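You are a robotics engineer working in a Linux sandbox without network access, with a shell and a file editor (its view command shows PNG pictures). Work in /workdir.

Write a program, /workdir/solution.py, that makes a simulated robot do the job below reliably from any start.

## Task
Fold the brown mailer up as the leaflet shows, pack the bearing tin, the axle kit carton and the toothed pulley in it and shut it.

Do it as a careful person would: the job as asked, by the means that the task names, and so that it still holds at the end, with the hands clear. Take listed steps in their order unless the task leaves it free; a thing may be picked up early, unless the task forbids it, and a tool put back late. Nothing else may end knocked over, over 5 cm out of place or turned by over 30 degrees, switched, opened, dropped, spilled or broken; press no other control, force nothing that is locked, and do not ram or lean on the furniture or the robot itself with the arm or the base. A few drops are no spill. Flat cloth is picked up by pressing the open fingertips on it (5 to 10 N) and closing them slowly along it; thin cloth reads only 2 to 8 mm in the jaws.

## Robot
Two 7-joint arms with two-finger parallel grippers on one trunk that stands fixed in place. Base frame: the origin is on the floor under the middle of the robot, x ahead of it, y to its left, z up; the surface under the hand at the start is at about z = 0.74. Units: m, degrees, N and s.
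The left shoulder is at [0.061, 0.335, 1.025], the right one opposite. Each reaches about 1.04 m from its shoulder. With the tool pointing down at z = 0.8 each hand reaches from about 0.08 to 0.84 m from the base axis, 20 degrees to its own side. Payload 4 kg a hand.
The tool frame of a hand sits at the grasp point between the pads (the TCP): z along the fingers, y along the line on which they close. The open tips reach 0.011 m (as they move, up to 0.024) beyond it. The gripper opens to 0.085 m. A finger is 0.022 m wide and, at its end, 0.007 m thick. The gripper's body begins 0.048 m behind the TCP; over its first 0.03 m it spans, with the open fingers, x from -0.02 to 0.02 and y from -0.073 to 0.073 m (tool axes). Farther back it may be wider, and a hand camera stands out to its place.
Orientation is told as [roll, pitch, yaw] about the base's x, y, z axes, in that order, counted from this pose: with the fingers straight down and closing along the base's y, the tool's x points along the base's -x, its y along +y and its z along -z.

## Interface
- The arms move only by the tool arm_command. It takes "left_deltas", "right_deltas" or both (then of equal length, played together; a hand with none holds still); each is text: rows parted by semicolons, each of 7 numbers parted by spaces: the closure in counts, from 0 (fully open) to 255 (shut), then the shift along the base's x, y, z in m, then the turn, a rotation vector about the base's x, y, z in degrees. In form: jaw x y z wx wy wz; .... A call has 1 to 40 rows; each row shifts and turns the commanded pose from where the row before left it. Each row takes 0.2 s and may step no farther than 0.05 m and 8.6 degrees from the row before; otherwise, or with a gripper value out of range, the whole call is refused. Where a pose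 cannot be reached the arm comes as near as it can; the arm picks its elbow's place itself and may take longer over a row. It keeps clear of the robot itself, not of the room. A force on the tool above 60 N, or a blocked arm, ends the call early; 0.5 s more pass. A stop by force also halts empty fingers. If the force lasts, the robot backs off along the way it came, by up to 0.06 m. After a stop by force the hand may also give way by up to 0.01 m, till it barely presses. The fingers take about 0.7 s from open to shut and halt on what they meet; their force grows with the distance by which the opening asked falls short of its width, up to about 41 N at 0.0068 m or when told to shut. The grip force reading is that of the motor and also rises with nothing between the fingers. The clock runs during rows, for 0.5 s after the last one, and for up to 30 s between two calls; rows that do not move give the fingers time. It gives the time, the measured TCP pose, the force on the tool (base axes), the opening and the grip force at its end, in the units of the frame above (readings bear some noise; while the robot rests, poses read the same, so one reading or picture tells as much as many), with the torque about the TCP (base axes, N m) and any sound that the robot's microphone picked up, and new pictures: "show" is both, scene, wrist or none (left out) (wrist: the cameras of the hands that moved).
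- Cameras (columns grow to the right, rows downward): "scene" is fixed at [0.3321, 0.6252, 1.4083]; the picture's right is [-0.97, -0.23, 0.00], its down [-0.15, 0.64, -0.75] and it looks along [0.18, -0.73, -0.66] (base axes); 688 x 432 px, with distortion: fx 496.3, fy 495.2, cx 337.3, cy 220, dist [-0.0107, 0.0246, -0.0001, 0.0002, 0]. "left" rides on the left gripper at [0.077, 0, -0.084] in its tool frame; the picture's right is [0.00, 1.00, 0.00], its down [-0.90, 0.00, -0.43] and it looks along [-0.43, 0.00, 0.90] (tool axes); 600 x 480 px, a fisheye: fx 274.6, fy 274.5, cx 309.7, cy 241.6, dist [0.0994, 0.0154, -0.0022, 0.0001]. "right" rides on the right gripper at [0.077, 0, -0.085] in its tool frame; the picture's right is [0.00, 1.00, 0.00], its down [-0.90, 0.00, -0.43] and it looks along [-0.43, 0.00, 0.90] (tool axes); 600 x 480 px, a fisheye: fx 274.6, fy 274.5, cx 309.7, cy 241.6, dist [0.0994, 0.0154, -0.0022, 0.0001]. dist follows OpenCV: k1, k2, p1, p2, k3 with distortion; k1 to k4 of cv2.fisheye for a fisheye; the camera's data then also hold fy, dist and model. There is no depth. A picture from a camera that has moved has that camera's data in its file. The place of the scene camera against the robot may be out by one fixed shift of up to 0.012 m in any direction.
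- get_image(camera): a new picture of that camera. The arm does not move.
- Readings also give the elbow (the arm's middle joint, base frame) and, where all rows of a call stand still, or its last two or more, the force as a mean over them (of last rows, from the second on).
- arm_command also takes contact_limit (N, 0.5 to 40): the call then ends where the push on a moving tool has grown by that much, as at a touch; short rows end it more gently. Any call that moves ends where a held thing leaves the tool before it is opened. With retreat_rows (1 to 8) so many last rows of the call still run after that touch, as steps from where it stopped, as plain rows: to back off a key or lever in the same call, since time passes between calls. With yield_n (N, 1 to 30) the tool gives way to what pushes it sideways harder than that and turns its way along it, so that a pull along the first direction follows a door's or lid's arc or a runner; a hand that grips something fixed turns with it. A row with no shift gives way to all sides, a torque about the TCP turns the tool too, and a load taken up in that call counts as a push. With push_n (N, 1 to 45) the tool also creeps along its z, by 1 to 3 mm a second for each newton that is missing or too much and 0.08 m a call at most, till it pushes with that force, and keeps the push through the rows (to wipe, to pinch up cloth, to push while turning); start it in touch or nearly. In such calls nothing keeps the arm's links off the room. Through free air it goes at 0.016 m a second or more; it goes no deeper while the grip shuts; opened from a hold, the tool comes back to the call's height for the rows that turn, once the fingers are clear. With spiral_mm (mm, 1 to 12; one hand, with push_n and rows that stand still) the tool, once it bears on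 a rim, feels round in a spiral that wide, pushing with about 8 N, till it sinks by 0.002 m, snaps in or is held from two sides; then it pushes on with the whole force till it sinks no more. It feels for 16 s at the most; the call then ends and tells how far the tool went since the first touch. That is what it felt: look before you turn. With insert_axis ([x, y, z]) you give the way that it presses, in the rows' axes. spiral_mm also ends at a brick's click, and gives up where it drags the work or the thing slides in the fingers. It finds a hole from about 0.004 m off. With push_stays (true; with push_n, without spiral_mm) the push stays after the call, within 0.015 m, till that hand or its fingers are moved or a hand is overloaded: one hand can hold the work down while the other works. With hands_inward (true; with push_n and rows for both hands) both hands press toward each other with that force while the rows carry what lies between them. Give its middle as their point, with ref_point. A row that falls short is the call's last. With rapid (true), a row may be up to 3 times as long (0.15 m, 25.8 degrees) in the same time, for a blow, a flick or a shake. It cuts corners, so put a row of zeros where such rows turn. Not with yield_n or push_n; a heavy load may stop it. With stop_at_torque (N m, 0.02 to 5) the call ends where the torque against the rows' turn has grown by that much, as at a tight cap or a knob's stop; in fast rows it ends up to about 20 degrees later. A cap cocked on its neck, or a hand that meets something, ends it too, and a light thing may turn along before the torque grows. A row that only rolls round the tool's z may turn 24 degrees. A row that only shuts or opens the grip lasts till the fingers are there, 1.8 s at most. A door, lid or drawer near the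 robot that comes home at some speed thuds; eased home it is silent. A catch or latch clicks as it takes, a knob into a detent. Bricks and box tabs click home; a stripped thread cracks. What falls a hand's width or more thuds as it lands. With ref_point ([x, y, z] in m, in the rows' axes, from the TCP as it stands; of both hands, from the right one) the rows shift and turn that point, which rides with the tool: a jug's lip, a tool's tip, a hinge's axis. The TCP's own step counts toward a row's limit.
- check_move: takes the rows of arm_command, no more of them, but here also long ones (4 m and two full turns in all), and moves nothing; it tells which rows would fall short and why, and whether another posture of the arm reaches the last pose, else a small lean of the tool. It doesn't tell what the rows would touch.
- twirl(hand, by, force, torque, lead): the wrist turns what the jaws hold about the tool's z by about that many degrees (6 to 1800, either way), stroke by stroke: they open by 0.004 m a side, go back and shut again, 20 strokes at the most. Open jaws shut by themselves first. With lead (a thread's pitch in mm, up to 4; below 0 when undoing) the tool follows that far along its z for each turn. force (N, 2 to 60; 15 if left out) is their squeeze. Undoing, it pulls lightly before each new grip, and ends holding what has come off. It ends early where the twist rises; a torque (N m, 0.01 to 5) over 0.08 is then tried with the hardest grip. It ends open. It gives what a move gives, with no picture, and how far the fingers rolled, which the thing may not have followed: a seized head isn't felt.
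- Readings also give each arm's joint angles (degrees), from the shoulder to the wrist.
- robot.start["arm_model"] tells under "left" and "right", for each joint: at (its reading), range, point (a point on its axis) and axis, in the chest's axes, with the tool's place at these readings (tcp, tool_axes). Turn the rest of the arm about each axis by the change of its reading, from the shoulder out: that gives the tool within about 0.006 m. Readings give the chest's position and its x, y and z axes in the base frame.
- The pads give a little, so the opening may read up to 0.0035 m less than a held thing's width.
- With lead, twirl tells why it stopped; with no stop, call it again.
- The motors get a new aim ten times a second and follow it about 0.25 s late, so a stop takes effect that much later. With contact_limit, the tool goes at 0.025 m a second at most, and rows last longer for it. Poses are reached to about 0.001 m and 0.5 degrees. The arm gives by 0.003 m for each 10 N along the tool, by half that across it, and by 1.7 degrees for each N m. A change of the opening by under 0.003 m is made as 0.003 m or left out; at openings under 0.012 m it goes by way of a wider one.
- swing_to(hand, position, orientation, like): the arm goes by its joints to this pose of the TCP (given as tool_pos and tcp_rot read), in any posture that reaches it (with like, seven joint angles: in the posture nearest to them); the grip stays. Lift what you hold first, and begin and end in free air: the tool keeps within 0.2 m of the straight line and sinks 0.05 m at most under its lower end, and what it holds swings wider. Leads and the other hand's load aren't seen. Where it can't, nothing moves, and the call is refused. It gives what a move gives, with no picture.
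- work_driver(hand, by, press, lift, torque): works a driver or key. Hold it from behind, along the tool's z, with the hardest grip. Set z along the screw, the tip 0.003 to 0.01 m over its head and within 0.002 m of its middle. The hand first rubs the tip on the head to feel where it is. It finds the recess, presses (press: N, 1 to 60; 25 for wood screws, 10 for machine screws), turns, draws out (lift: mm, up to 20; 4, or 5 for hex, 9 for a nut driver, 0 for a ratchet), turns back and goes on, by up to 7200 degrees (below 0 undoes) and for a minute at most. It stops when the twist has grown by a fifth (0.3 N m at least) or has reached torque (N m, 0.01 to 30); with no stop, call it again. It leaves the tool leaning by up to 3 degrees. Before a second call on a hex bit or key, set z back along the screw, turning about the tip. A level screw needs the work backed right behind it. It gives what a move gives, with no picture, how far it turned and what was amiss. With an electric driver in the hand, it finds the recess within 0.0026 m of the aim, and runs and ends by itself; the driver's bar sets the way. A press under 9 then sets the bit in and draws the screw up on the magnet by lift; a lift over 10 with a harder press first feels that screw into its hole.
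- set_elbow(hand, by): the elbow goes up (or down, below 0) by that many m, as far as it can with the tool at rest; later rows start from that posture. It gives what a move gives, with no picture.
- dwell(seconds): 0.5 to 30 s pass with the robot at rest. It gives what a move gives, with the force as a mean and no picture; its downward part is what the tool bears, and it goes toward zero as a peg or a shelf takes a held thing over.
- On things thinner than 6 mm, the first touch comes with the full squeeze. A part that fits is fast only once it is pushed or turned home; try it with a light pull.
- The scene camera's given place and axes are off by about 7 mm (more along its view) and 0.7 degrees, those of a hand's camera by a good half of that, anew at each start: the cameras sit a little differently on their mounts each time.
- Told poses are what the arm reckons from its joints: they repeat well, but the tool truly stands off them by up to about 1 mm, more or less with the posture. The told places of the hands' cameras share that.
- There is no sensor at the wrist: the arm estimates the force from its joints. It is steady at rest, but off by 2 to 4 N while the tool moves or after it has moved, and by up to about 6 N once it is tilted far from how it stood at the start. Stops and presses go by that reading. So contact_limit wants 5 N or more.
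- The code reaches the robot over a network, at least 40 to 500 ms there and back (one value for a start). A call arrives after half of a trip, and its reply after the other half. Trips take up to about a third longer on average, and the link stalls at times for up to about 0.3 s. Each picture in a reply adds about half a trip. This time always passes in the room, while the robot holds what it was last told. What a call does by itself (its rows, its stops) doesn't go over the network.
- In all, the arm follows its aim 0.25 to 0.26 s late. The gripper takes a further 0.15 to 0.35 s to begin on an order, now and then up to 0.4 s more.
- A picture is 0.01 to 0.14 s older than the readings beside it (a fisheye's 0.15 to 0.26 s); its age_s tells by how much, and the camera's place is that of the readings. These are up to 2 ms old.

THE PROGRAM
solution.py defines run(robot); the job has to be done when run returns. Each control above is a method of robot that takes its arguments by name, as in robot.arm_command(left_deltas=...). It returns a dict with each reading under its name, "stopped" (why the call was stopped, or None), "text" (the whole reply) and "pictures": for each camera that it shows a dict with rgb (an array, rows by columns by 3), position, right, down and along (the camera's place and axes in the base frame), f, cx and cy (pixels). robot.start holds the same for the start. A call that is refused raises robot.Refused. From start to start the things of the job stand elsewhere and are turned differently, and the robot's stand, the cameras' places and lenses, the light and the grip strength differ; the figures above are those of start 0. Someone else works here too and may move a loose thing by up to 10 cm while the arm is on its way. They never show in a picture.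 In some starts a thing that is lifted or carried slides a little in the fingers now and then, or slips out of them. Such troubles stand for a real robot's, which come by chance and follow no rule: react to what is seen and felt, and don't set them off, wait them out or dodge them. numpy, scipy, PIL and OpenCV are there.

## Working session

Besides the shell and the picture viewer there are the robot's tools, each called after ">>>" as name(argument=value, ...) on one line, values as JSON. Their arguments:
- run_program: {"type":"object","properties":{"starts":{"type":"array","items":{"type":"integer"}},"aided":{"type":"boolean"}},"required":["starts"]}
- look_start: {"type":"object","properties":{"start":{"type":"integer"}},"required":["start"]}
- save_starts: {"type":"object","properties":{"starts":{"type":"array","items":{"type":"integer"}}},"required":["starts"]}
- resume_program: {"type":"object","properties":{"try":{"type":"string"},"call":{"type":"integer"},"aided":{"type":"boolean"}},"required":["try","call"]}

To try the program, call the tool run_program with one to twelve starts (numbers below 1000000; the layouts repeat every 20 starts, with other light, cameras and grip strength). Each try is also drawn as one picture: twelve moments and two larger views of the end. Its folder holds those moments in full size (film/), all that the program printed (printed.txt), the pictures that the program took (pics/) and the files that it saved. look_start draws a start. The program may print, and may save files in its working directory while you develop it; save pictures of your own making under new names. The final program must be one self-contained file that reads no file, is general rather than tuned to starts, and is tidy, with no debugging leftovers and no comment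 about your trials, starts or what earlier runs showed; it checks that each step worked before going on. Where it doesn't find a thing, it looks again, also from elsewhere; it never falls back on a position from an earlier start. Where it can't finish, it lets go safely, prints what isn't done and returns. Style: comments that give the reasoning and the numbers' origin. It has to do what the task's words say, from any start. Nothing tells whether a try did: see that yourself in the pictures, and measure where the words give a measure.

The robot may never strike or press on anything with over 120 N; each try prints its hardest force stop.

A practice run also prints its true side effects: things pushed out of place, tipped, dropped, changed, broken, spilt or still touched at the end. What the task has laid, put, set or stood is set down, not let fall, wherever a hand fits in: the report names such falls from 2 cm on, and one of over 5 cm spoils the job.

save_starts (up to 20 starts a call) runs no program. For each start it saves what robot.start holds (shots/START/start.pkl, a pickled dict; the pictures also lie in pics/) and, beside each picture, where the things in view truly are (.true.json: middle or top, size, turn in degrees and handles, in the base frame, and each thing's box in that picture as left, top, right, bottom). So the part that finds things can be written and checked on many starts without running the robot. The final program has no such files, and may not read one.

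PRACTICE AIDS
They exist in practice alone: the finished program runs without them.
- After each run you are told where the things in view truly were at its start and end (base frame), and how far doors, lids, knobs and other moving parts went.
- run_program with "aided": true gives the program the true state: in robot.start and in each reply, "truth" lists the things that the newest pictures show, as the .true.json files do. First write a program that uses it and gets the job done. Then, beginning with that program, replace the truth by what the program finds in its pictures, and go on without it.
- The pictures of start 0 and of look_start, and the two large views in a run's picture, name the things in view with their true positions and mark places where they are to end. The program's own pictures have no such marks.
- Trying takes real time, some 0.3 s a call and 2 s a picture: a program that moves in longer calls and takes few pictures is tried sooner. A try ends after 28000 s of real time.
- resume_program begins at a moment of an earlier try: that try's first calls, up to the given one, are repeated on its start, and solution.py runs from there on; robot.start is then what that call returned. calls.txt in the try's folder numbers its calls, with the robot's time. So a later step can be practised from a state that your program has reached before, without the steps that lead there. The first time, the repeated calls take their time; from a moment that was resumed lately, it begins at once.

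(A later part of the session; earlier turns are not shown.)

```bash
cd /workdir/src; cat p5_job.py
```

```text
# ---------------------------------------------------------------- laying out the table

def distance_to_blank(frame, point):
    """From a point of the table to the flat blank lying at that frame; below 0 on it."""
    u, v = frame.to_local(point)[:2]
    return -max(cv2.pointPolygonTest(np.float32(panel.outline), (float(u), float(v)), True) for panel in PANELS.values())


def sliding_path(start, goal, leaflet_x):
    """Small steps from one place of the flat blank to another, pulled back from the leaflet."""
    corners = np.array([(u, v, 0) for panel in PANELS.values() for u, v in panel.outline], float)
    limit = leaflet_x - 12
    at_first = max(limit, start.to_base(corners)[:, 0].max())
    path = []
    for part in np.linspace(0, 1, int(start.apart(goal) / 12) + 2):
        frame = start.toward(goal, part)
        over = frame.to_base(corners)[:, 0].max() - np.interp(part, [0, 0.3], [at_first, limit])
        path.append(frame._replace(x=frame.x - max(0, over)))
    return path


def caging(corner, slack, w):
    """The shut fingers in a corner between an ear and a side flap, the camera toward the other hand."""
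    a, b = corner
    return Pose(np.array([a * (136 + 11 + slack), b * (57.5 + 8 + slack), w]), axes(W, -a * U), 0.0)


def best_cage(path):
    """The pair of opposite corners in which the hands can follow most of the path, and how much."""
    def possible(corners, frame):
        poses = {k: caging(corners[k], 0, 0).in_base(frame) for k in SIDE}
        across = poses[LEFT].tip - poses[RIGHT].tip
        # Beyond 72 degrees one arm would have to reach over the other.
        return across[1] > norm(across) * cos(72) and all(258 < stretch(k, poses[k]) < 720 for k in SIDE)

    def followed(corners):
        return len(list(itertools.takewhile(lambda frame: possible(corners, frame), path)))

    pairs = [{RIGHT: (a, b), LEFT: (-a, -b)} for a in (1, -1) for b in (1, -1)]
    corners = max(pairs, key=lambda pair: (followed(pair), pair[RIGHT][0]))
    return corners, followed(corners)


# Where a thing goes in the box, and how the hand leans there: `forward` keeps the gripper's body
# off the upright lid, `inward` its knuckles off the side walls.
Slot = namedtuple('Slot', 'u v forward inward')
SLOTS = {'axle kit carton': Slot(36, 3, 10, 17), 'bearing tin': Slot(-25, 28, 19, 14), 'toothed pulley': Slot(-21, -23, 0, 10)}


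# ---------------------------------------------------------------- the job

class Job:
    def __init__(self, robot):
        self.arms = Arms(robot)
        self.box = Mailer()
        self.items = [Item('axle kit carton', 84, 34, False), Item('bearing tin', 49, 49, True),
                      Item('toothed pulley', 51, 51, True)]
        self.eyes = Eyes(robot, self.box, self.items)
        self.workplace = None

    # ------------------------------------------------------------ small moves

    def go(self, k, *poses, **options):
        return self.arms.move({k: [pose.in_base(self.box.frame) for pose in poses]}, **options)

    def go_both(self, ways, **options):
        return self.arms.move({k: [pose.in_base(self.box.frame) for pose in poses] for k, poses in ways.items()}, **options)

    def told(self, k):
        return self.arms.told[k].in_frame(self.box.frame)

    def felt(self, k):
        return self.arms.measured(k).in_frame(self.box.frame)

    def withdraw(self, *hands):
        """Straight up, then out to the side from where the hand looks on."""
        ways = {}
        for k in hands:
            up = self.told(k).raised_to(140)
            up = up.shifted(V * np.clip(-12 - up.tip[1], -10, 0))  # away from the lid
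            ways[k] = [up, viewing(k), viewing(k)]
            if heading_of(k, self.arms.told[k].R) > 200:  # the camera swings round beside the box, not over it
                ways[k].insert(1, up._replace(tip=viewing(k).tip))
        self.go_both(ways)
        for k in hands:
            self.arms.settle(k)

    def look(self, *creases):
        """Updates the mailer's place and these creases; returns how far the mailer had moved."""
        before = self.box.frame
        if not self.eyes.follow_mailer(creases):
            raise Trouble('the mailer is not where it was')
        return before.apart(self.box.frame)

    def press(self, k, pose, force):
        """Comes down on the card from just above it and keeps pressing; returns the height it stands at."""
        self.go(k, pose.shifted(15 * W), pose.shifted(3 * W).slow(6))
        self.go(k, *[self.told(k)] * 5, push_n=force, push_stays=True)
        self.arms.settle(k)
        return self.felt(k).tip[2] - pose.tip[2]

    def hold_down(self, k, pose, height=60):
        """One hand pins the mailer to the table. It looks again on the way, in case the mailer was moved."""
        for _ in range(4):
            up = self.told(k).raised_to(height)
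            self.go(k, up._replace(R=pose.R), pose.raised_to(up.tip[2]), *[pose.raised_to(height)] * 2)
            if self.look() < 4:
                break
        off = self.press(k, pose, 22)
        if abs(off) > 5:
            raise Trouble('the %s hand came down %.0f mm off the card' % (SIDE[k], off))

    def lift_flap(self, k, lift):
        """Brings a flat flap upright while the other hand holds the card behind its crease."""
        start = lift(0)
        beside = start.shifted(12 * k * U)
        self.go(k, beside.raised_to(max(100, self.told(k).tip[2])), beside.shifted(15 * W), beside.shifted(15 * W))
        self.arms.settle(k)
        # The edge is only 3 mm high, so the table is felt for rather than trusted to the millimetre.
        self.go(k, beside.shifted(4 * W).slow(6), beside.shifted(-2.5 * W).slow(2.5), beside.shifted(-2.5 * W))
        down = (np.clip(self.felt(k).tip[2] - beside.tip[2], -2.5, 2) - 0.7) * W
        self.go(k, beside.shifted(down), start.shifted(down).slow(3.1), start.shifted(down))
        print('edge', down[2].round(1), self.felt(k).tip - start.tip, self.arms.force(k))
        self.go(k, *[lift(a).shifted(down * max(0, 1 - a / 10))
                     for a in (1, 2, 4, 6, 9, 12, 16, 20, 25, 30, 36, 43, 50, 57, 64, 72, 80, 90)])

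    # ------------------------------------------------------------ the things to pack

    def nearer_hand(self, item):
        return LEFT if item.frame.y > self.box.frame.y else RIGHT

    def grasp_for(self, k, item, forward):
        """The grasp, in the base frame, that leaves the fingers and the elbow most room.

        The hand leans about the line on which it closes, so the pads stay upright on the thing.
        """
        if item.is_round:
            headings = np.arange(40, 221, 15)
        else:
            along = -k * item.frame.yaw % 180
            headings = [h for h in (along, along + 180) if 10 < h < 300]
        centre = item.frame.origin + W * item.height / 2
        depth = (item.height / 2 - 3.8 - 11 * sin(forward)) / cos(forward)  # the pads' corners clear flat card

        def grasp(heading):
            R = upright(k, heading)
            R = rot(R[:, 1], -forward) @ R
            return Pose(centre + depth * R[:, 2], R, item.width)

        def room(heading):
            pose = grasp(heading)
            fingers = [centre + side * pose.R[:, 1] * (item.width / 2 + 16) for side in (1, -1)]
            gaps = [distance_to_item(other, finger) - 13 for finger in fingers
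                    for other in self.items if other is not item and other.frame]
            return min([20, stretch(k, pose) - 255] + gaps) - abs(heading - 90) / 100

        return grasp(max(headings, key=room))

    def pick(self, item, forward):
        """Grips a thing and lifts it a little. Returns the hand and the grasp."""
        for _ in range(4):
            k = self.nearer_hand(item)
            grasp = self.grasp_for(k, item, forward)
            ready = grasp._replace(gap=min(OPEN, item.width + 18))
            high = max(self.arms.told[k].tip[2], TABLE + 140)
            self.arms.move({k: [self.arms.told[k].raised_to(high), ready.raised_to(high), *[ready.shifted(45 * W)] * 2]})
            self.arms.settle(k)
            before = item.frame
            if not self.eyes.follow_item(item, [k]):
                self.search(item)
            elif item.frame.apart(before, 0 if item.is_round else 40) < 12:
                shift = item.frame.origin - before.origin
                turn = rot(W, 0 if item.is_round else wrap(item.frame.yaw - before.yaw, 180))
                grasp, ready = (pose._replace(tip=pose.tip + shift, R=turn @ pose.R) for pose in (grasp, ready))
                self.arms.move({k: [ready.shifted(20 * W)]})
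                if not self.arms.move({k: [ready.slow(5)]}, contact_limit=10):
                    shut = grasp.with_gap(item.width - 10)
                    self.arms.move({k: [shut, shut, shut.shifted(18 * W).slow(9)]})
                    if self.holds(k, item):
                        return k, grasp
                self.arms.move({k: [self.arms.told[k].with_gap(ready.gap), ready.shifted(60 * W)]})
            if self.nearer_hand(item) != k:
                self.withdraw(k)
        raise Trouble('the %s could not be picked up' % item.name)

    def holds(self, k, item):
        return item.width - 6 < self.arms.gap(k) < item.width + 4

    def search(self, item):
        """Looks for a thing over the whole table."""
        self.withdraw(*SIDE)
        if not any(self.eyes.find_item(item, pictures) for pictures in self.tour()):
            raise Trouble('the %s is nowhere to be seen' % item.name)
        self.withdraw(*SIDE)

    def tour(self):
        """Yields pictures of the table from one pair of places after another, with the wrists turned between."""
        for x, y, z, heading in ((440, 170, 290, 10), (430, 250, 250, 90), (400, 240, 240, 175), (450, 400, 280, 60)):
            poses = {k: Pose(np.array([x, -k * y, TABLE + z]), upright(k, heading)) for k in SIDE}
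            self.arms.move({k: [self.arms.told[k].raised_to(TABLE + 240), pose, pose] for k, pose in poses.items()})
            yield self.eyes.pictures()

    def park(self, item, is_free):
        """Sets a thing down at the nearest spot that the folding leaves alone."""
        others = [other for other in self.items if other is not item]
        spots = [np.array([x, y, TABLE]) for x in range(360, 601, 20) for y in range(-560, 561, 20)
                 if self.eyes.table_edge + 70 < x < self.eyes.leaflet_x - 110 and y * item.frame.y > 0]
        spots.sort(key=lambda spot: norm(spot - item.frame.origin))
        spot = next((spot for spot in spots if is_free(spot, item.radius + 8)
                     and all(distance_to_item(other, spot) > item.radius + 35 for other in others)), None)
        if spot is None:
            raise Trouble('there is no room for the ' + item.name)
        k, grasp = self.pick(item, 0 if stretch(self.nearer_hand(item), Pose(item.frame.origin, STRAIGHT_DOWN)) > 275 else 12)
        shut = grasp.with_gap(item.width - 10)
        there = shut.shifted(spot - item.frame.origin)
        self.arms.move({k: [shut.shifted(24 * W), there.shifted(24 * W).slow(25), there.shifted(0.5 * W).slow(6)]})
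        if self.holds(k, item):
            item.frame = item.frame._replace(x=spot[0], y=spot[1])
        loose = self.arms.told[k].with_gap(min(OPEN, item.width + 14))
        self.arms.move({k: [loose, loose, loose.shifted(90 * W), loose.shifted(90 * W)]})
        if not self.eyes.follow_item(item, [k]):
            self.search(item)

    # ------------------------------------------------------------ getting ready

    def survey(self):
        pictures = []
        for count, more in enumerate(self.tour(), 1):
            pictures += more
            if count >= 3 and self.eyes.survey(pictures):
                break
        else:
            raise Trouble('the mailer or a thing to pack is nowhere to be seen')
        # Square to the robot, the lid away from it; 230 leave room for a hand behind the upright lid.
        self.workplace = Frame(np.clip(self.eyes.leaflet_x - 230, 440, 470), 0.0, -90.0)

    def clear_table(self, path):
        """Moves aside whatever the blank would sweep, or a hand would meet at the side flaps."""
        def is_free(point, radius):
            u, v, _ = self.workplace.to_local(point)
            in_reach = abs(u) < 305 + radius and -200 < v < 130 + radius
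            return not in_reach and all(distance_to_blank(frame, point) > radius + 25 for frame in path[1::2])

        for _ in range(7):
            in_the_way = [item for item in self.items if not is_free(item.frame.origin, item.radius)]
            if not in_the_way:
                return
            self.park(max(in_the_way, key=lambda item: abs(item.frame.y)), is_free)
        raise Trouble('the table could not be cleared')

    def square_up(self):
        """Slides the flat blank into place, caged between two fingertips."""
        goal = self.workplace._replace(x=min(self.workplace.x, self.eyes.leaflet_x - 312))  # the blank is 298 long
        for _ in range(7):
            self.clear_table(sliding_path(self.box.frame, goal, self.eyes.leaflet_x))
            if self.box.frame.apart(goal) < 15:
                return
            path = sliding_path(self.box.frame, goal, self.eyes.leaflet_x)
            corners, count = best_cage(path)
            if count < 2:
                raise Trouble('the blank lies out of reach')
            self.go_both({k: [self.told(k).raised_to(110), caging(corners[k], 9, 110), caging(corners[k], 9, 70)] for k in SIDE})
            for k in SIDE:
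                self.arms.settle(k)
            if self.look() > 10:
                continue
            self.go_both({k: [caging(corners[k], 9, 10), caging(corners[k], 9, 0.4).slow(4), caging(corners[k], 0.7, 0.4).slow(4)]
                          for k in SIDE})
            self.arms.move({k: [caging(corners[k], 0.7, 0.4).in_base(frame) for frame in path[1:count]] for k in SIDE})
            self.box.frame = path[count - 1]
            self.go_both({k: [caging(corners[k], 5, 0.4), caging(corners[k], 5, 20).slow(10), caging(corners[k], 5, 110)] for k in SIDE})
            self.look()
        raise Trouble('the blank could not be slid into place')

    # ------------------------------------------------------------ folding

    def take_ear(self, e):
        """The right hand lifts the right ear of an end wall and grips it, as a handle for the wall."""
        for _ in range(3):
            self.hold_down(LEFT, pressing(-38, e * 88, W - 0.5 * U, U, 40.0))
            self.look(wall(e))
            self.lift_flap(RIGHT, lambda a: ear_lift(e, a))
            self.go(RIGHT, ear_grip(e, 0, 88, 36, 12), ear_grip(e, 0, 80, 36, 4), *[ear_grip(e, 0)] * 3)
            self.withdraw(LEFT)
            if self.arms.gap(RIGHT) > CARD / 2:
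                return
            self.go(RIGHT, *[ear_grip(e, 0, 80, 36)] * 2)
            self.withdraw(RIGHT)
        raise Trouble('the ear of the %s could not be lifted' % wall(e))

    def raise_wall(self, e):
        """Card springs back to about 0.58 of the angle it was held at, so the wall is held at 146 degrees."""
        self.withdraw(*SIDE)
        self.look()
        self.take_ear(e)
        self.go(LEFT, flap_hold(LEFT).raised_to(60))
        self.press(LEFT, flap_hold(LEFT), 22)
        self.go(RIGHT, *[ear_grip(e, a) for a in np.linspace(0, 146, 31)])
        self.arms.wait(20)
        self.go(RIGHT, *[ear_grip(e, a) for a in np.linspace(146, 88, 13)])
        self.box.angles.update({wall(e): 88, ear(LEFT, e): -8})
        self.withdraw(LEFT)
        self.look(wall(e))
        grip = self.told(RIGHT)
        self.arms.move({RIGHT: [grip.in_base(self.workplace).slow(12)]})
        self.box.frame = self.workplace
        self.go(RIGHT, *[grip.with_gap(30)] * 2, grip.with_gap(30).drawn_back(80))
        self.withdraw(RIGHT)
        self.look(wall(e), ear(LEFT, e), ear(RIGHT, e))
        if self.box.angles[wall(e)] < 68:
            raise Trouble('the %s does not stay up' % wall(e))

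    def fold_ear(self, k, e):
        """Pushed nearly flat on its wall and held, an ear springs back to a little over 90 degrees."""
        angles = self.box.angles
        for attempt in range(3):
            first = angles[wall(e)]
            start = ear_push(k, e, first, -10, 14)
            self.go(k, start.drawn_back(75).raised_to(140), start.drawn_back(75), start.slow(25))
            # The push also takes the wall back to about 72 degrees.
            stroke = np.linspace(-10, 168 + 5 * attempt, 24)
            poses = [ear_push(k, e, np.interp(a, [90, 160], [first, min(first, 74)]), a) for a in stroke]
            self.go(k, *poses)
            self.arms.wait(10)
            self.go(k, *poses[:10:-1], poses[11].drawn_back(90))
            angles.update({wall(e): min(first, 74), ear(k, e): 95})
            self.withdraw(k)
            self.look(wall(e), ear(k, e))
            if angles[ear(k, e)] > 84:
                return
        raise Trouble('the %s does not stay in' % ear(k, e))

    def true_wall(self, k, e):
        """Under 84 degrees an ear's corner stands so high that the side wall cannot be rolled over it."""
        angles = self.box.angles
        for top in (93, 96, 98):
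            if angles[wall(e)] > 85:
                return
            start = wall_nudge(k, e, angles, angles[wall(e)] - 5, 12)
            height = 290 if e == BACK else 140
            self.go(k, self.told(k).raised_to(height), start.raised_to(height), start,
                    *[wall_nudge(k, e, angles, a) for a in np.linspace(angles[wall(e)] - 5, top, 10)])
            self.arms.wait(2)
            end = wall_nudge(k, e, angles, 80)
            self.go(k, end.slow(12), end.raised_to(height), viewing(k).raised_to(height))
            angles[wall(e)] = 87
            self.withdraw(k)
            self.look(wall(e))
        if angles[wall(e)] < 82:
            raise Trouble('the %s does not stand upright' % wall(e))

    def fold_ears(self, k):
        self.hold_down(-k, flap_hold(-k))
        for e in END:
            self.look(wall(e))
            self.fold_ear(k, e)
        if k == LEFT:
            for e in END:
                self.true_wall(k, e)
        self.withdraw(-k)

    def raise_side(self, k):
        """Lifted upright and let go, a side flap rests near 45 degrees, where the fingers can get to its outside."""
        outer = side_panels(k)[0]
        for _ in range(4):
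            self.look(outer)
            self.lift_flap(k, lambda a: side_lift(k, a))
            self.look()
            clear = side_lift(k, 38).shifted(28 * (k * U * cos(38) + W * sin(38)))
            self.go(k, *[side_lift(k, a) for a in (82, 74, 66, 58, 50, 43)], clear, clear.raised_to(160))
            self.box.angles[outer] = 45
            self.withdraw(k)
            self.look(outer)
            if self.box.angles[outer] > 33:
                return
        raise Trouble('the %s could not be lifted' % outer)

    def roll_side(self, k):
        """Raises an outer side wall, rolls the inner one over the ears and presses its tabs into the slots."""
        self.look(*map(wall, END))
        self.hold_down(-k, base_hold(-k), 130)
        self.raise_side(k)
        self.go(k, viewing(k).shifted(70 * k * U), *[side_fork(k, 40, 0).drawn_back(45)] * 2, side_fork(k, 40, 0))
        self.go(k, *[side_fork(k, a, b) for a, b in zip(range(40, 90, 7), (2, 5, 8, 10, 12, 13, 14, 15))],
                *[side_fork(k, 90, b) for b in (25, 35, 45, 55, 65, 75, 83, 90)],
                *[side_pinch(k, lean, w) for lean, w in ((32, 46), (24, 44), (16, 42), (9, 39))])
        self.arms.heard = ''
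        for lean, gap, w, u in ((5, 44, 34, 92), (0, 30, 30, 92), (0, 20, 30, 91), (0, 12, 30, 90), (0, 0, 30, 85)):
            self.go(k, *[side_pinch(k, lean, w, gap, u)] * 2)
        pinched = self.arms.gap(k)
        top = pressing(k * 84, -6, W + 0.1 * k * U, -V, w=73)
        self.go(k, *[side_pinch(k, 0, 30, 36, 103)] * 2, side_pinch(k, 0, 100, 36, 103), *[top.shifted(25 * W)] * 2)
        off = self.press(k, top, 18)
        print('side', pinched, off, self.arms.heard)
        self.box.angles.update(dict.fromkeys(side_panels(k) + [ear(k, e) for e in END], 90))
        self.withdraw(k)
        self.withdraw(-k)
        self.look(*map(wall, END))
        if 'click' not in self.arms.heard:
            raise Trouble('the tabs of the %s side wall did not click home' % SIDE[k])

    # ------------------------------------------------------------ packing and shutting

    def pack(self, item):
        slot = SLOTS[item.name]
        for _ in range(4):
            k, grasp = self.pick(item, slot.forward)
            shut = grasp.with_gap(item.width - 10)
            R = rot(V, -np.sign(slot.u) * slot.inward) @ axes(W - V * tan(slot.forward), -V)
            # The thing is tilted with the hand; its lower edge is to end 1 mm over the floor.
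            centre = np.array([slot.u, slot.v, CARD + 1 + item.width / 2 * sin(slot.inward) + item.height / 2])
            there = Pose(centre + R @ shut.R.T @ (shut.tip - item.frame.origin - W * item.height / 2), R, shut.gap)
            # It comes down clear of its neighbour and of the wall, and is slid the last 4 mm.
            down = there.shifted(-4 * V + 1.5 * W)
            above = down.drawn_back(100)
            beside = above._replace(tip=np.array([k * 200, -20, above.tip[2]]))
            self.arms.move({k: [shut.raised_to(TABLE + 60).slow(20)]})
            self.go(k, beside.slow(25), beside)
            self.look(wall(BACK))
            if self.holds(k, item):
                self.go(k, above.slow(25), down.drawn_back(25).slow(15), down.slow(6), there.slow(3))
                loose = there.with_gap(item.width + 6)
                self.go(k, loose, loose, loose.drawn_back(110).slow(20))
            self.withdraw(k)
            self.look()
            item.frame = Frame(*self.box.frame.to_base(centre)[:2], self.box.frame.yaw + 90)
            if self.eyes.sees_inside(item):
                return
            self.search(item)
        raise Trouble('the %s did not get into the box' % item.name)

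    def fold_wing(self, k, gap):
        """One finger sweeps the wing round, then the hand closes on wing and lid."""
        angles = dict(self.box.angles)
        behind = wing_push(k, angles, 0, 16)
        self.go(k, behind.drawn_back(70).raised_to(150), behind.drawn_back(70), behind.slow(25),
                *[wing_push(k, angles, a) for a in range(0, 136, 9)])
        self.go(k, *[lid_grip(k, angles, g, u).slow(4) for g, u in ((48, 46), (36, 48), (24, 52), (gap, 55), (gap, 55))])

    def shut(self):
        angles = self.box.angles
        self.look(wall(BACK), 'lid')
        self.go(RIGHT, wall_pinch(RIGHT, 40).raised_to(140), wall_pinch(RIGHT, 40).slow(20), *[wall_pinch(RIGHT)] * 2)
        self.look(wall(BACK), 'lid')
        self.fold_wing(LEFT, 0)
        print('wing gap', self.arms.gap(LEFT))
        angles[wing(LEFT)] = 180
        self.go(RIGHT, *[wall_pinch(RIGHT, 30)] * 2)
        self.withdraw(RIGHT)
        self.look(wall(BACK), 'lid')
        self.fold_wing(RIGHT, 12)
        self.look()
        self.arms.wait(4)
        self.go(RIGHT, *[lid_grip(RIGHT, angles, g, u).slow(4) for g, u in ((24, 52), (40, 50), (60, 45))],
                *[wing_push(RIGHT, angles, a) for a in range(135, 80, -9)], wing_push(RIGHT, angles, 88).drawn_back(100))
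        angles[wing(RIGHT)] = 95
        self.withdraw(RIGHT)
        self.look(wing(RIGHT))
        self.close_lid()

    def close_lid(self):
        angles = self.box.angles

        def at(lid):
            return {**angles, 'lid': lid}

        self.go(LEFT, *[lid_grip(LEFT, at(a)) for a in np.linspace(angles['lid'], 45, 9)])
        angles['lid'] = 45
        self.look()
        start = tuck_push(RIGHT, angles, 0, 45, 15)
        self.go(RIGHT, self.told(RIGHT).raised_to(250), start.raised_to(250), start,
                *[tuck_push(RIGHT, angles, a, np.interp(a, [40, 108], [45, 38])) for a in np.linspace(0, 108, 13)])
        self.look()
        stages = ((50, 109, 37), (55, 110, 35), (59, 110, 32), (63, 110, 30), (66, 108, 28), (68, 107, 26))
        self.go_both({LEFT: [lid_grip(LEFT, at(a)) for a, _, _ in stages],
                      RIGHT: [tuck_push(RIGHT, at(a), t, q) for a, t, q in stages]})
        angles.update({'lid': 68, 'tuck flap': 107})
        self.look()
        away = tuck_push(RIGHT, angles, 107, 26, 14)
        self.go(RIGHT, away.slow(7), away.shifted(45 * W), lid_press(RIGHT, angles, 25), lid_press(RIGHT, angles).slow(8))
        self.look()
        loose = lid_grip(LEFT, angles, 14).shifted(4 * outer_face('lid', angles, 0, 0)[1])
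        self.go(LEFT, loose, loose, loose.drawn_back(70).slow(8))
        self.look()
        self.withdraw(LEFT)
        self.look()
        self.go(RIGHT, *[lid_press(RIGHT, at(a)) for a in np.linspace(68, 90, 8)])
        print('lid', self.felt(RIGHT).tip, self.arms.force(RIGHT), self.arms.heard[-30:])
        self.look()
        self.go(RIGHT, *[self.told(RIGHT)] * 5, push_n=10)
        self.arms.settle(RIGHT)
        print('lid', self.felt(RIGHT).tip, self.arms.force(RIGHT), self.arms.heard[-30:])
        self.look()
        self.withdraw(RIGHT)
        self.arms.wait(10)
        self.look()

    def steps(self):
        """The leaflet's order."""
        yield 'find the things', self.survey
        yield 'lay the blank square', self.square_up
        for e in END:
            yield 'raise the ' + wall(e), lambda: self.raise_wall(e)
        for k in SIDE:
            yield 'fold the %s ears in' % SIDE[k], lambda: self.fold_ears(k)
        for k in SIDE:
            yield 'roll the %s side wall in' % SIDE[k], lambda: self.roll_side(k)
        for item in self.items:
            yield 'pack the ' + item.name, lambda: self.pack(item)
        yield 'shut the lid', self.shut


def distance_to_item(item, point):
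    """From a point of the table to the outline of a thing."""
    along, across = np.abs(item.frame.to_local(point)[:2])
    if item.is_round:
        return np.hypot(along, across) - item.width / 2
    return np.hypot(max(0, along - item.length / 2), max(0, across - item.width / 2))
```

```bash
cd /workdir/src; cat stub_eyes.py main_dev.py build.sh dry.py x1.py sub.py; cat ../dev/cam.py ../dev/sheet.py; cat ../dev/clear.py
```

```text
# ---------------------------------------------------------------- STUB eyes (truth)
import pickle, sys
np.set_printoptions(precision=1, suppress=True, linewidth=200)
def short(k): return ''.join(w[0] for w in k.split()).upper() if ' ' in k else k
class Eyes:
    def __init__(s, robot, box, items):
        s.robot, s.box, s.items = robot, box, items; s.T = {}; s.n = 0; s.table_edge = 290; s.leaflet_x = 780
        s.upd(robot.start)
    def upd(s, r):
        seen = {t['name'].replace('brown mailer ', ''): t for t in r.get('truth', []) or []}
        s.T.update(seen); return seen
    def pictures(s, hands=SIDE):
        out = []; s.seen = {}
        for k in hands:
            r = s.robot.get_image(camera=SIDE[k]); s.seen.update(s.upd(r)); out.append((k, r['pictures'][SIDE[k]]))
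        f = sys._getframe(1); tag = []
        while f and f.f_code.co_name != 'run':
            if f.f_code.co_name not in ('look', 'follow_mailer', '<lambda>', '<genexpr>'): tag.append(f.f_code.co_name)
            f = f.f_back
        s.tag = '<'.join(tag[:2])
        if type(s.robot).__name__ != 'Mock':
            pickle.dump(dict(tag=s.tag, pics=out, seen=s.seen, T=s.T, frame=s.box.frame and tuple(s.box.frame), angles=dict(s.box.angles)), open('look_%03d.pkl' % s.n, 'wb'))
        s.n += 1
        return out
    def fr(s, n): t = s.T[n]; return Frame(1000 * t['centre'][0], 1000 * t['centre'][1], t['yaw'])
    def survey(s, pictures):
        s.box.frame = s.fr('brown mailer')
        for i in s.items: i.frame = s.fr(i.name)
        return True
    def follow_mailer(s, creases):
        s.pictures()
        if type(s.robot).__name__ == 'Mock': return True
        s.box.frame = s.fr('brown mailer')
        for c in creases:
            if c in s.seen: s.box.angles[c] = s.seen[c]['now']
        now = {k: round(t['now']) for k, t in s.seen.items() if 'now' in t}; old = getattr(s, 'old', {})
        print('%d %s' % (s.n - 1, s.tag), ' '.join('%s=%d' % (short(k), a) for k, a in sorted(now.items()) if abs(a - old.get(k, 0)) > 1), '| %.0f %.0f %.0f' % s.box.frame, 'TILT %s' % s.T['brown mailer']['tilt'] if s.T['brown mailer']['tilt'] else '')
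        s.old = {**old, **{k: a for k, a in now.items() if abs(a - old.get(k, 0)) > 1}}
        return True
    def follow_item(s, item, hands):
        s.pictures(hands)
        if type(s.robot).__name__ == 'Mock': return True
        if item.name in s.seen: item.frame = s.fr(item.name)
        print('%d %s' % (s.n - 1, s.tag), item.name in s.seen, '%.0f %.0f %.0f' % item.frame)
        return item.name in s.seen
    def find_item(s, item, pictures):
        if item.name in s.seen: item.frame = s.fr(item.name); return True
    def sees_inside(s, item):
        if type(s.robot).__name__ == 'Mock': return True
        s.pictures(); item.frame = s.fr(item.name); p = s.box.frame.to_local(1000 * np.array(s.T[item.name]['centre']))
        print(item.name, 'at', p, 'yaw', item.frame.yaw - s.box.frame.yaw, s.T[item.name]['tilt']); return abs(p[0]) < 70 and abs(p[1]) < 50


PRESET={}
def run(robot, first=FIRST, last=LAST):
    if 'left_tool_pos' not in robot.start: robot.start.update(robot.dwell(seconds=0.5))
    job = Job(robot)
    for i, (name, step) in enumerate(job.steps()):
        if i < first:
            continue
        if i == first and first > 0:
            job.eyes.upd(robot.get_image(camera='scene'))
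            job.eyes.pictures(); job.eyes.survey([]); job.workplace = Frame(470, 0, -90)
            job.box.angles.update(PRESET)
            for n, t in job.eyes.T.items():
                if 'now' in t: job.box.angles[n] = t['now']
        if i > last: break
        print('==', i, name, 't=%.0f' % job.arms.reading['time_s'])
        try: step()
        except Trouble as t:
            print('TROUBLE', t, [job.arms.reading[h + '_joint angles'] for h in ('left', 'right')]); job.eyes.follow_mailer([]); return
#!/bin/bash
# build.sh [first [last]] : dev build on truth
cd /workdir/src; (cat p1_shape.py p2_arms.py stub_eyes.py p4_moves.py p5_job.py; echo "FIRST,LAST=${1:-0},${2:-99}"; cat main_dev.py) > ../solution.py
"""dry run of solution.py on a mock robot: clearances, stretch, heading, low footprint"""
import sys,pickle,json; sys.path[:0]=['/workdir','/workdir/dev']
import numpy as np, solution as S, clear as C
from scipy.spatial.transform import Rotation as Rot
from scipy.spatial import cKDTree
N=int(sys.argv[1]); first=int(sys.argv[2]); last=int(sys.argv[3])
class Mock:
    dry=True
    def __init__(s):
        s.start=pickle.load(open(f'/workdir/shots/{N}/start.pkl','rb')); T={}
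        for c in ('scene','left','right'): T.update({x['name']:x for x in json.load(open(f'/workdir/shots/{N}/pics/000_{c}.true.json'))['things']})
        s.start['truth']=list(T.values()); s.t=0; s.low=[]; s.last=None
        s.p={h:np.array(s.start[h+'_tool_pos']) for h in ('left','right')}; s.R={h:Rot.from_euler('xyz',s.start[h+'_tcp_rot'],degrees=True).as_matrix()@S.STRAIGHT_DOWN for h in s.p}; s.g={h:85. for h in s.p}; s.held={h:0 for h in s.p}
    def pose(s,h): return S.Pose(1000*s.p[h]+s.R[h][:,2]*S.reach(s.g[h]),s.R[h],s.g[h])
    def read(s):
        r={'stopped':None,'text':'heard: click','time_s':s.t}
        for h in s.p: r.update({h+'_tool_pos':s.p[h],h+'_tcp_rot':Rot.from_matrix(s.R[h]@S.STRAIGHT_DOWN).as_euler('xyz',degrees=True),h+'_finger_gap':s.g[h]/1000,h+'_wrist_force':[0,0,0],h+'_joint angles':[]})
        return r
    def dwell(s,seconds): s.t+=seconds; return s.read()
    def get_image(s,camera): s.t+=.4; return {'pictures':{camera:None}}
    def arm_command(s,left_deltas=None,right_deltas=None,**kw):
        f=sys._getframe(1); st=[]
        while f:
            if f.f_code.co_name=='run': job=f.f_locals['job']; break
            if f.f_code.co_name not in('move','go','go_both','<lambda>'): st.append(f.f_code.co_name)
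            f=f.f_back
        rows={h:[list(map(float,r.split())) for r in d.split(';')] for h,d in (('left',left_deltas),('right',right_deltas)) if d}
        n=len(next(iter(rows.values()))); worst={}; s.t+=.2*n+.8
        def note(key,val,txt):
            if key not in worst or val<worst[key][0]: worst[key]=(val,txt)
        for i in range(n):
            for h,v in rows.items():
                r=v[i]; assert np.linalg.norm(r[1:4])<=.05 and np.linalg.norm(r[4:])<=8.6,r
                s.p[h]=s.p[h]+r[1:4]; s.R[h]=Rot.from_rotvec(np.radians(r[4:])).as_matrix()@s.R[h]; s.g[h]=min(85,85.2*(1-r[0]/255))
            F=job.box.frame
            if F is None or st[-1] in ('survey',) : F=S.Frame(2000,0,0)
            P={h:s.pose(h).in_frame(F) for h in s.p}
            for h in rows:
                k=1 if h=='right' else -1; d=S.stretch(k,s.pose(h)); hd=S.heading_of(k,s.R[h])
                if d<265 or d>700: note(h[0]+' stretch',d,'%.0f'%d)
                if hd<-15 or hd>290: note(h[0]+' heading',hd,'%.0f'%hd)
                if P[h].tip[2]<330:
                    for d,part,thing in C.clearance(P[h],job.box.angles):
                        if d<7 and part not in('pad','back'): note(h[0]+' '+S.short(thing),d,'%.0f/%s@%d'%(d,part,i))
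                    w=np.vstack(list(C.world(P[h]).values())); w=w[w[:,2]<21]
                    if len(w) and st[-1] not in('square_up','pack'): s.low.append(w[:,:2])
            if np.linalg.norm(P['left'].tip-P['right'].tip)<450:
                d=cKDTree(np.vstack(list(C.world(P['left']).values()))).query(np.vstack(list(C.world(P['right']).values()))[::3])[0].min()
                if d<30: note('HANDS',d,'%.0f@%d'%(d,i))
        if worst: print('  ','<'.join(st[:2]),n,' '.join(k+'='+v[1] for k,v in worst.items()))
        r=s.read()
        if st[0]=='withdraw' and st[1]=='take_ear': r['right_finger_gap']=.0032
        if st[0] in('pick','park','pack'):
            for h in rows: r[h+'_finger_gap']+=.009*(s.g[h]<45)
        return r
m=Mock(); S.run(m,first,last); print('time',m.t)
if m.low:
    L=np.vstack(m.low)
    for a in range(140,400,30):
        q=L[(abs(L[:,0])>=a)&(abs(L[:,0])<a+30)]
        if len(q): print('low |u|',a,'v %.0f..%.0f'%(q[:,1].min(),q[:,1].max()),end='; ')
def run(robot):
    if 'left_tool_pos' not in robot.start: robot.start.update(robot.dwell(seconds=0.5))
    job=Job(robot); E=job.eyes; E.upd(robot.get_image(camera='scene')); E.pictures(); E.survey([])
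    def ang(k):
        seen={}
        for c in ('scene',SIDE[k]): seen.update(E.upd(robot.get_image(camera=c)))
        return [seen[n]['now'] if n in seen else None for n in side_panels(k)]
    k=1
    job.hold_down(-k, base_hold(-k), 130); job.look()
    def pad(a):
        lean=np.interp(a,[0,10],[8,20]); return pad_edge_at(lifting((k*OUTER_CREASE,-6),k*U,141.7,a,lean),lean,k*U,-V,36.,1)
    for name,lift,less,seq in (('x',lambda a:side_lift(k,a),0,(0.5,1,1.5,2.2,4)),('pad',pad,0,(0.5,1,1.5,2.2,4)),('pad',pad,3,(1,2,4,7))):
        start=lift(0); beside=start.shifted(12*k*U)
        job.go(k,job.told(k).raised_to(60),beside.raised_to(60),beside.shifted(15*W),beside.shifted(15*W)); job.arms.settle(k)
        job.go(k,beside.shifted(4*W).slow(6),beside.shifted(-0.7*W).slow(2.5),beside.shifted(-.7*W),start.shifted(-.7*W+less*k*U).slow(3.1),start.shifted(-.7*W+less*k*U))
        print(name,less,'edge',job.felt(k).tip-start.tip,job.arms.force(k),ang(k))
        for a in seq:
            p=lift(a).shifted(less*k*U); job.go(k,p); print('  ',a,job.felt(k).tip-p.tip,job.arms.force(k),ang(k))
        job.go(k,job.told(k).shifted(20*k*U),job.told(k).shifted(20*k*U+40*W))
        P=pressing(k*165,0,W,-V,60.); job.go(k,P.shifted(40*W),P.shifted(-1*W).slow(8),P.shifted(40*W))
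def sub(f,*pairs):
    s=open(f).read()
    for a,b in pairs:
        assert s.count(a)==1,(a,s.count(a)); s=s.replace(a,b)
    open(f,'w').write(s)
import numpy as np, cv2, json
def project(c,P):
    P=np.asarray(P,float); d=P-np.array(c['position'])
    x,y,z=d@np.array(c['right']),d@np.array(c['down']),d@np.array(c['along'])
    k=c['dist']
    if c['model']=='fisheye':
        r=np.hypot(x,y)+1e-12; t=np.arctan2(r,z); t2=t*t
        s=t*(1+t2*(k[0]+t2*(k[1]+t2*(k[2]+t2*k[3]))))/r
        a,b=x*s,y*s
    else:
        a,b=x/z,y/z; r2=a*a+b*b; s=1+r2*(k[0]+r2*(k[1]+r2*k[4]))
        a,b=a*s+2*k[2]*a*b+k[3]*(r2+2*a*a), b*s+k[2]*(r2+2*b*b)+2*k[3]*a*b
    return np.stack([c['f']*a+c['cx'],c['fy']*b+c['cy']],-1)
def load(p):
    c=json.load(open(p.replace('.png','.json'))); c['bgr']=cv2.imread(p); c['rgb']=c['bgr'][...,::-1].copy(); return c
def rectify(c,o,ex,ey,nx,ny):
    X,Y=np.meshgrid(np.arange(nx),np.arange(ny))
    uv=project(c,np.array(o)+X[...,None]*np.array(ex)+Y[...,None]*np.array(ey)).astype(np.float32)
    return cv2.remap(c['bgr'],uv[...,0],uv[...,1],cv2.INTER_CUBIC)
import sys,cv2,numpy as np
out,cols,sc=sys.argv[1],int(sys.argv[2]),float(sys.argv[3])
ims=[]
for p in sys.argv[4:]:
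    a=cv2.imread(p); a=cv2.resize(a,(int(600*sc),int(a.shape[0]*600*sc/a.shape[1])),interpolation=cv2.INTER_AREA)
    b=np.zeros((int(480*sc),int(600*sc),3),np.uint8); b[:a.shape[0]]=a[:b.shape[0]]
    cv2.putText(b,p.split('/')[-1][:-4],(3,14),0,0.45,(0,255,255),1); ims.append(b)
while len(ims)%cols: ims.append(ims[0]*0)
cv2.imwrite(out,np.vstack([np.hstack(ims[i:i+cols]) for i in range(0,len(ims),cols)]))
"""offline clearance checks: gripper (sampled) against panels, table and the other gripper"""
from geom import *
from functools import lru_cache
from scipy.spatial import cKDTree
def _prism(poly,x0,x1,step=4):
    pts=[]; poly=np.array(poly,float); xs=np.linspace(x0,x1,int((x1-x0)/step)+2)
    for a,b in zip(poly,np.roll(poly,-1,0)):
        for t in np.linspace(0,1,int(np.linalg.norm(b-a)/step)+2)[:-1]:
            q=a+(b-a)*t; pts+=[(x,q[0],q[1]) for x in xs]
    return np.array(pts)
@lru_cache(None)
def hand(gap):
    """points in tool axes from the tips' middle, by part"""
    c=gap/2; r=reach(gap); P={}
    ko=np.interp(gap,[0,43,85],[68,75,93])+r; yo=np.interp(gap,[0,43,85],[60,64,73])
    def both(p): return np.vstack([p,p*[1,-1,1]])
    P['pad']=both(_prism([(c,0),(c+7,0),(c+7,37),(c,37)],-11,11,3))
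    P['back']=both(_prism([(c+7,0.5),(c+12,8),(c+12,30),(c+7,30)],-9,9,3))
    P['foll']=both(_prism([(c+3,30),(c+12,30),(c+28,42),(c+28,49),(c+3,49)],-15,15))
    P['link']=both(np.vstack([_prism([(c+3,42),(c+14,42),(20,r+75),(6,r+75)],-19.5,19.5),_prism([(c+20,45),(c+30,43),(yo,ko),(yo-4,ko+12),(30,r+88)],-10,10)]))
    P['palm']=_prism([(-20,r+48),(20,r+48),(37,r+75),(-37,r+75)],-19.5,19.5)
    P['body']=np.array([(R*cd(a),R*sd(a),r+h) for h in range(75,330,8) for R in [38 if h<135 else 48] for a in range(0,360,12)])
    P['box']=_prism([(-22,r+75),(22,r+75),(22,r+115),(-22,r+115)],-58,-37,6)
    P['cam']=_prism([(-17,r+70),(17,r+70),(17,r+110),(-17,r+110)],60,97,5)
    P['mod']=_prism([(-55,r+130),(55,r+130),(55,r+165),(-55,r+165)],45,90,8)
    return {k:p*[1,1,-1] for k,p in P.items()}
def world(pose):
    tip,R,gap=pose[:3]; return {k:p@R.T+tip for k,p in hand(round(gap)).items()}
def polydist(q,poly):
    poly=np.array(poly,float); d=np.full(len(q),1e9); ins=np.zeros(len(q),bool)
    for a,b in zip(poly,np.roll(poly,-1,0)):
        t=np.clip((q-a)@(b-a)/((b-a)@(b-a)),0,1); d=np.minimum(d,np.linalg.norm(q-a-t[:,None]*(b-a),axis=1))
        if a[1]!=b[1]: ins^=((a[1]>q[:,1])!=(b[1]>q[:,1]))&(q[:,0]<a[0]+(q[:,1]-a[1])*(b[0]-a[0])/(b[1]-a[1]))
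    return np.where(ins,0,d)
def clearance(pose,ang,touch=(),other=None):
    """sorted (mm, part, thing); the pad's and back's distances to panels in touch are left out"""
    W=world(pose); out=[]
    names=list(W); allp=np.vstack([W[k] for k in names]); idx=np.concatenate([[i]*len(W[k]) for i,k in enumerate(names)])
    def add(d,thing):
        m=np.ones(len(d),bool) if thing not in touch else idx>1
        i=np.argmin(np.where(m,d,1e9)); out.append((round(float(d[i]),1),names[idx[i]],thing))
    add(allp[:,2],'table')
    for n,(_,_,_,poly) in PANELS.items():
        R,t=place(n,ang); q=(allp-t)@R
        add(np.hypot(polydist(q[:,:2],poly),q[:,2]-1.5)-1.5,n)
    if other is not None: add(cKDTree(np.vstack(list(world(other).values()))).query(allp)[0],'other')
    return sorted(out)
def wrist(pose,h,x0=450,y0=0):
    tip,R,gap=pose[:3]; w=tip-R[:,2]*(310+reach(gap))
    b=np.array([x0+w[1],y0-w[0],740+w[2]]); return round(np.linalg.norm(b-[61,335 if h=='left' else -335,1025])),b.round()
def show(tag,pose,ang,touch=(),other=None,h=None,lim=12):
    print(tag,[c for c in clearance(pose,ang,touch,other) if c[0]<lim][:4],wrist(pose,h) if h else '')
```

```bash
cd /workdir; cat runs/025_start10/printed.txt | head -120; ls runs/023_start10/pics | head -30; ls runs/023_start10/pics | wc -l; sed -n 140,200p runs/023_start10/calls.txt
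```

```text
1 hold_down BW=71 FW=87 LBE=94 LFE=97 lid=8 RFE=96 | 471 1 -90 
2  RBE=94 | 473 0 -90 
x 0 edge [ 6.6 -0.4 -0.1] [  1.2 -12.1   2.3] [0.0, -0.3, 0.3]
   0.5 [ 6.5 -0.4 -1.2] [  1.7 -12.   -0.2] [0.0, -0.3, 0.3]
   1 [ 6.3 -0.3 -1.2] [  1.3 -11.5  -2. ] [-0.0, 0.4, 0.4]
   1.5 [ 6.6 -0.3 -1.1] [  0.3 -10.5  -2.2] [0.0, 0.9, 0.9]
   2.2 [ 6.4 -0.5 -1.3] [ 1.2 -9.5 -0.7] [0.3, 1.4, 1.3]
   4 [ 6.  -0.6 -0.7] [ 0.8 -8.2 -0.6] [0.4, 3.3, 3.1]
pad 0 edge [ 5.  -0.   0.4] [-0.7 -8.9  3.5] [-0.0, 0.2, 0.4]
   0.5 [ 5.   0.  -0.6] [-1.5 -9.3 -0.1] [0.0, 0.2, 0.4]
   1 [ 4.9 -0.5 -1. ] [-1.  -8.5 -0.4] [0.3, 0.4, 0.4]
   1.5 [ 4.8 -0.  -1. ] [ 0.5 -8.1 -0.7] [0.4, 0.7, 0.7]
   2.2 [ 4.9 -0.2 -0.3] [ 1.3 -7.1 -0.4] [0.7, 1.5, 1.4]
   4 [ 4.7 -0.2 -0.5] [ 0.3 -8.  -0.4] [0.7, 3.2, 3.2]
pad 3 edge [ 5.7 -0.   0.7] [-0.3 -5.8  2.6] [0.0, 0.2, 0.3]
   1 [ 2.7  0.  -0.2] [-0.4 -4.9 -2. ] [0.5, 0.2, 0.3]
   2 [ 2.6 -0.1  0. ] [-0.1 -3.6 -0.9] [1.2, 0.7, 0.5]
   4 [2.2 0.3 0.2] [-0.1 -1.8 -0.2] [2.1, 1.6, 1.4]
   7 [2.2 0.3 0.2] [ 1.4 -3.  -1. ] [3.0, 3.7, 3.5]
000_left.json
000_left.png
000_right.json
000_right.png
000_scene.json
000_scene.png
002_right.json
002_right.png
003_left.json
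003_left.png
006_right.json
006_right.png
007_left.json
007_left.png
009_right.json
009_right.png
010_left.json
010_left.png
013_right.json
013_right.png
020_right.json
020_right.png
023_right.json
023_right.png
031_right.json
031_right.png
034_right.json
034_right.png
035_left.json
035_left.png
138
140 343.2 s get_image
141 349.9 s arm_command
142 352.7 s dwell
143 357.2 s arm_command
144 359.2 s arm_command
145 359.4 s get_image
146 359.9 s get_image
147 366.4 s arm_command
148 369.1 s dwell
149 373.7 s arm_command
150 375.1 s arm_command
151 375.3 s get_image
152 375.7 s get_image
153 379.0 s arm_command
154 379.2 s get_image
155 379.6 s get_image
156 386.9 s arm_command
157 387.2 s get_image
158 387.6 s get_image
159 389.5 s arm_command
160 391.3 s arm_command
161 396.2 s arm_command
162 398.4 s arm_command
163 403.9 s arm_command
164 407.3 s arm_command
165 410.6 s arm_command
166 415.5 s arm_command
167 416.7 s arm_command
168 418.4 s arm_command
169 420.0 s arm_command
170 421.2 s arm_command
171 422.9 s arm_command
172 425.9 s arm_command
173 427.3 s arm_command
174 429.0 s arm_command
175 433.2 s arm_command
176 441.0 s arm_command
177 441.2 s get_image
178 441.6 s get_image
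179 442.0 s get_image
180 442.4 s get_image
```

```bash
cd /workdir; cat runs/024_start10/printed.txt | head -30; tail -32 runs/023_start10/printed.txt; ls runs/024_start10 runs/024_start10/film; sed -n 150,185p runs/024_start10/calls.txt
```

```text
== 6 roll the right side wall in t=379
1 roll_side LFE=97 RBE=94 RFE=96 | 471 1 -90 
2 hold_down<roll_side BW=71 FW=87 LBE=94 lid=8 | 471 1 -90 
3 raise_side<roll_side  | 472 0 -90 
edge -0.7 [6.3 0.8 0. ] [  1.6 -10.9   1.1]
4 raise_side<roll_side  | 472 0 -90 
5 raise_side<roll_side  | 472 0 -90 
side 3.2 -16.26706465785793 
6 roll_side RFE=92 | 473 -1 -90 
TROUBLE the tabs of the right side wall did not click home [[-52.3, 55.1, -64.2, 111.1, 3.8, 38.3, 88.8], [-55.1, 60.8, -71.7, 110.5, 16.4, 40.7, 77.0]]
7   | 473 -1 -90 
== 0 find the things t=0
== 1 lay the blank square t=10
== 2 raise the back wall t=54
== 3 raise the front wall t=130
== 4 fold the right ears in t=205
== 5 fold the left ears in t=276
== 6 roll the right side wall in t=379
side 2.9 -14.650103742696672 
TROUBLE the tabs of the right side wall did not click home [[-52.2, 54.6, -63.9, 111.4, 3.8, 38.3, 88.8], [-53.5, 56.4, -65.7, 110.8, 6.3, 39.7, 86.9]]
runs/024_start10:
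calls.txt
film
film.png
look_000.pkl
look_001.pkl
look_002.pkl
look_003.pkl
look_004.pkl
look_005.pkl
look_006.pkl
look_007.pkl
pics
printed.txt
solution.py

runs/024_start10/film:
00_0s.png
01_22s.png
02_44s.png
03_63s.png
04_96s.png
05_130s.png
06_163s.png
07_205s.png
08_265s.png
09_324s.png
10_401s.png
11_448s.png
150 375.1 s arm_command
151 375.3 s get_image
152 375.7 s get_image
153 379.0 s arm_command
154 379.2 s get_image
155 379.6 s get_image
156 380.0 s get_image
157 380.4 s get_image
158 380.9 s get_image
159 388.2 s arm_command
160 388.4 s get_image
161 388.8 s get_image
162 390.7 s arm_command
163 392.5 s arm_command
164 392.8 s get_image
165 393.1 s get_image
166 397.0 s arm_command
167 399.2 s arm_command
168 401.1 s arm_command
169 405.5 s arm_command
170 405.8 s get_image
171 406.2 s get_image
172 409.0 s arm_command
173 411.0 s arm_command
174 411.3 s get_image
175 411.7 s get_image
176 416.0 s arm_command
177 421.1 s arm_command
178 422.3 s arm_command
179 423.9 s arm_command
180 425.1 s arm_command
181 426.8 s arm_command
182 428.4 s arm_command
183 431.3 s arm_command
184 432.6 s arm_command
185 434.4 s arm_command
```

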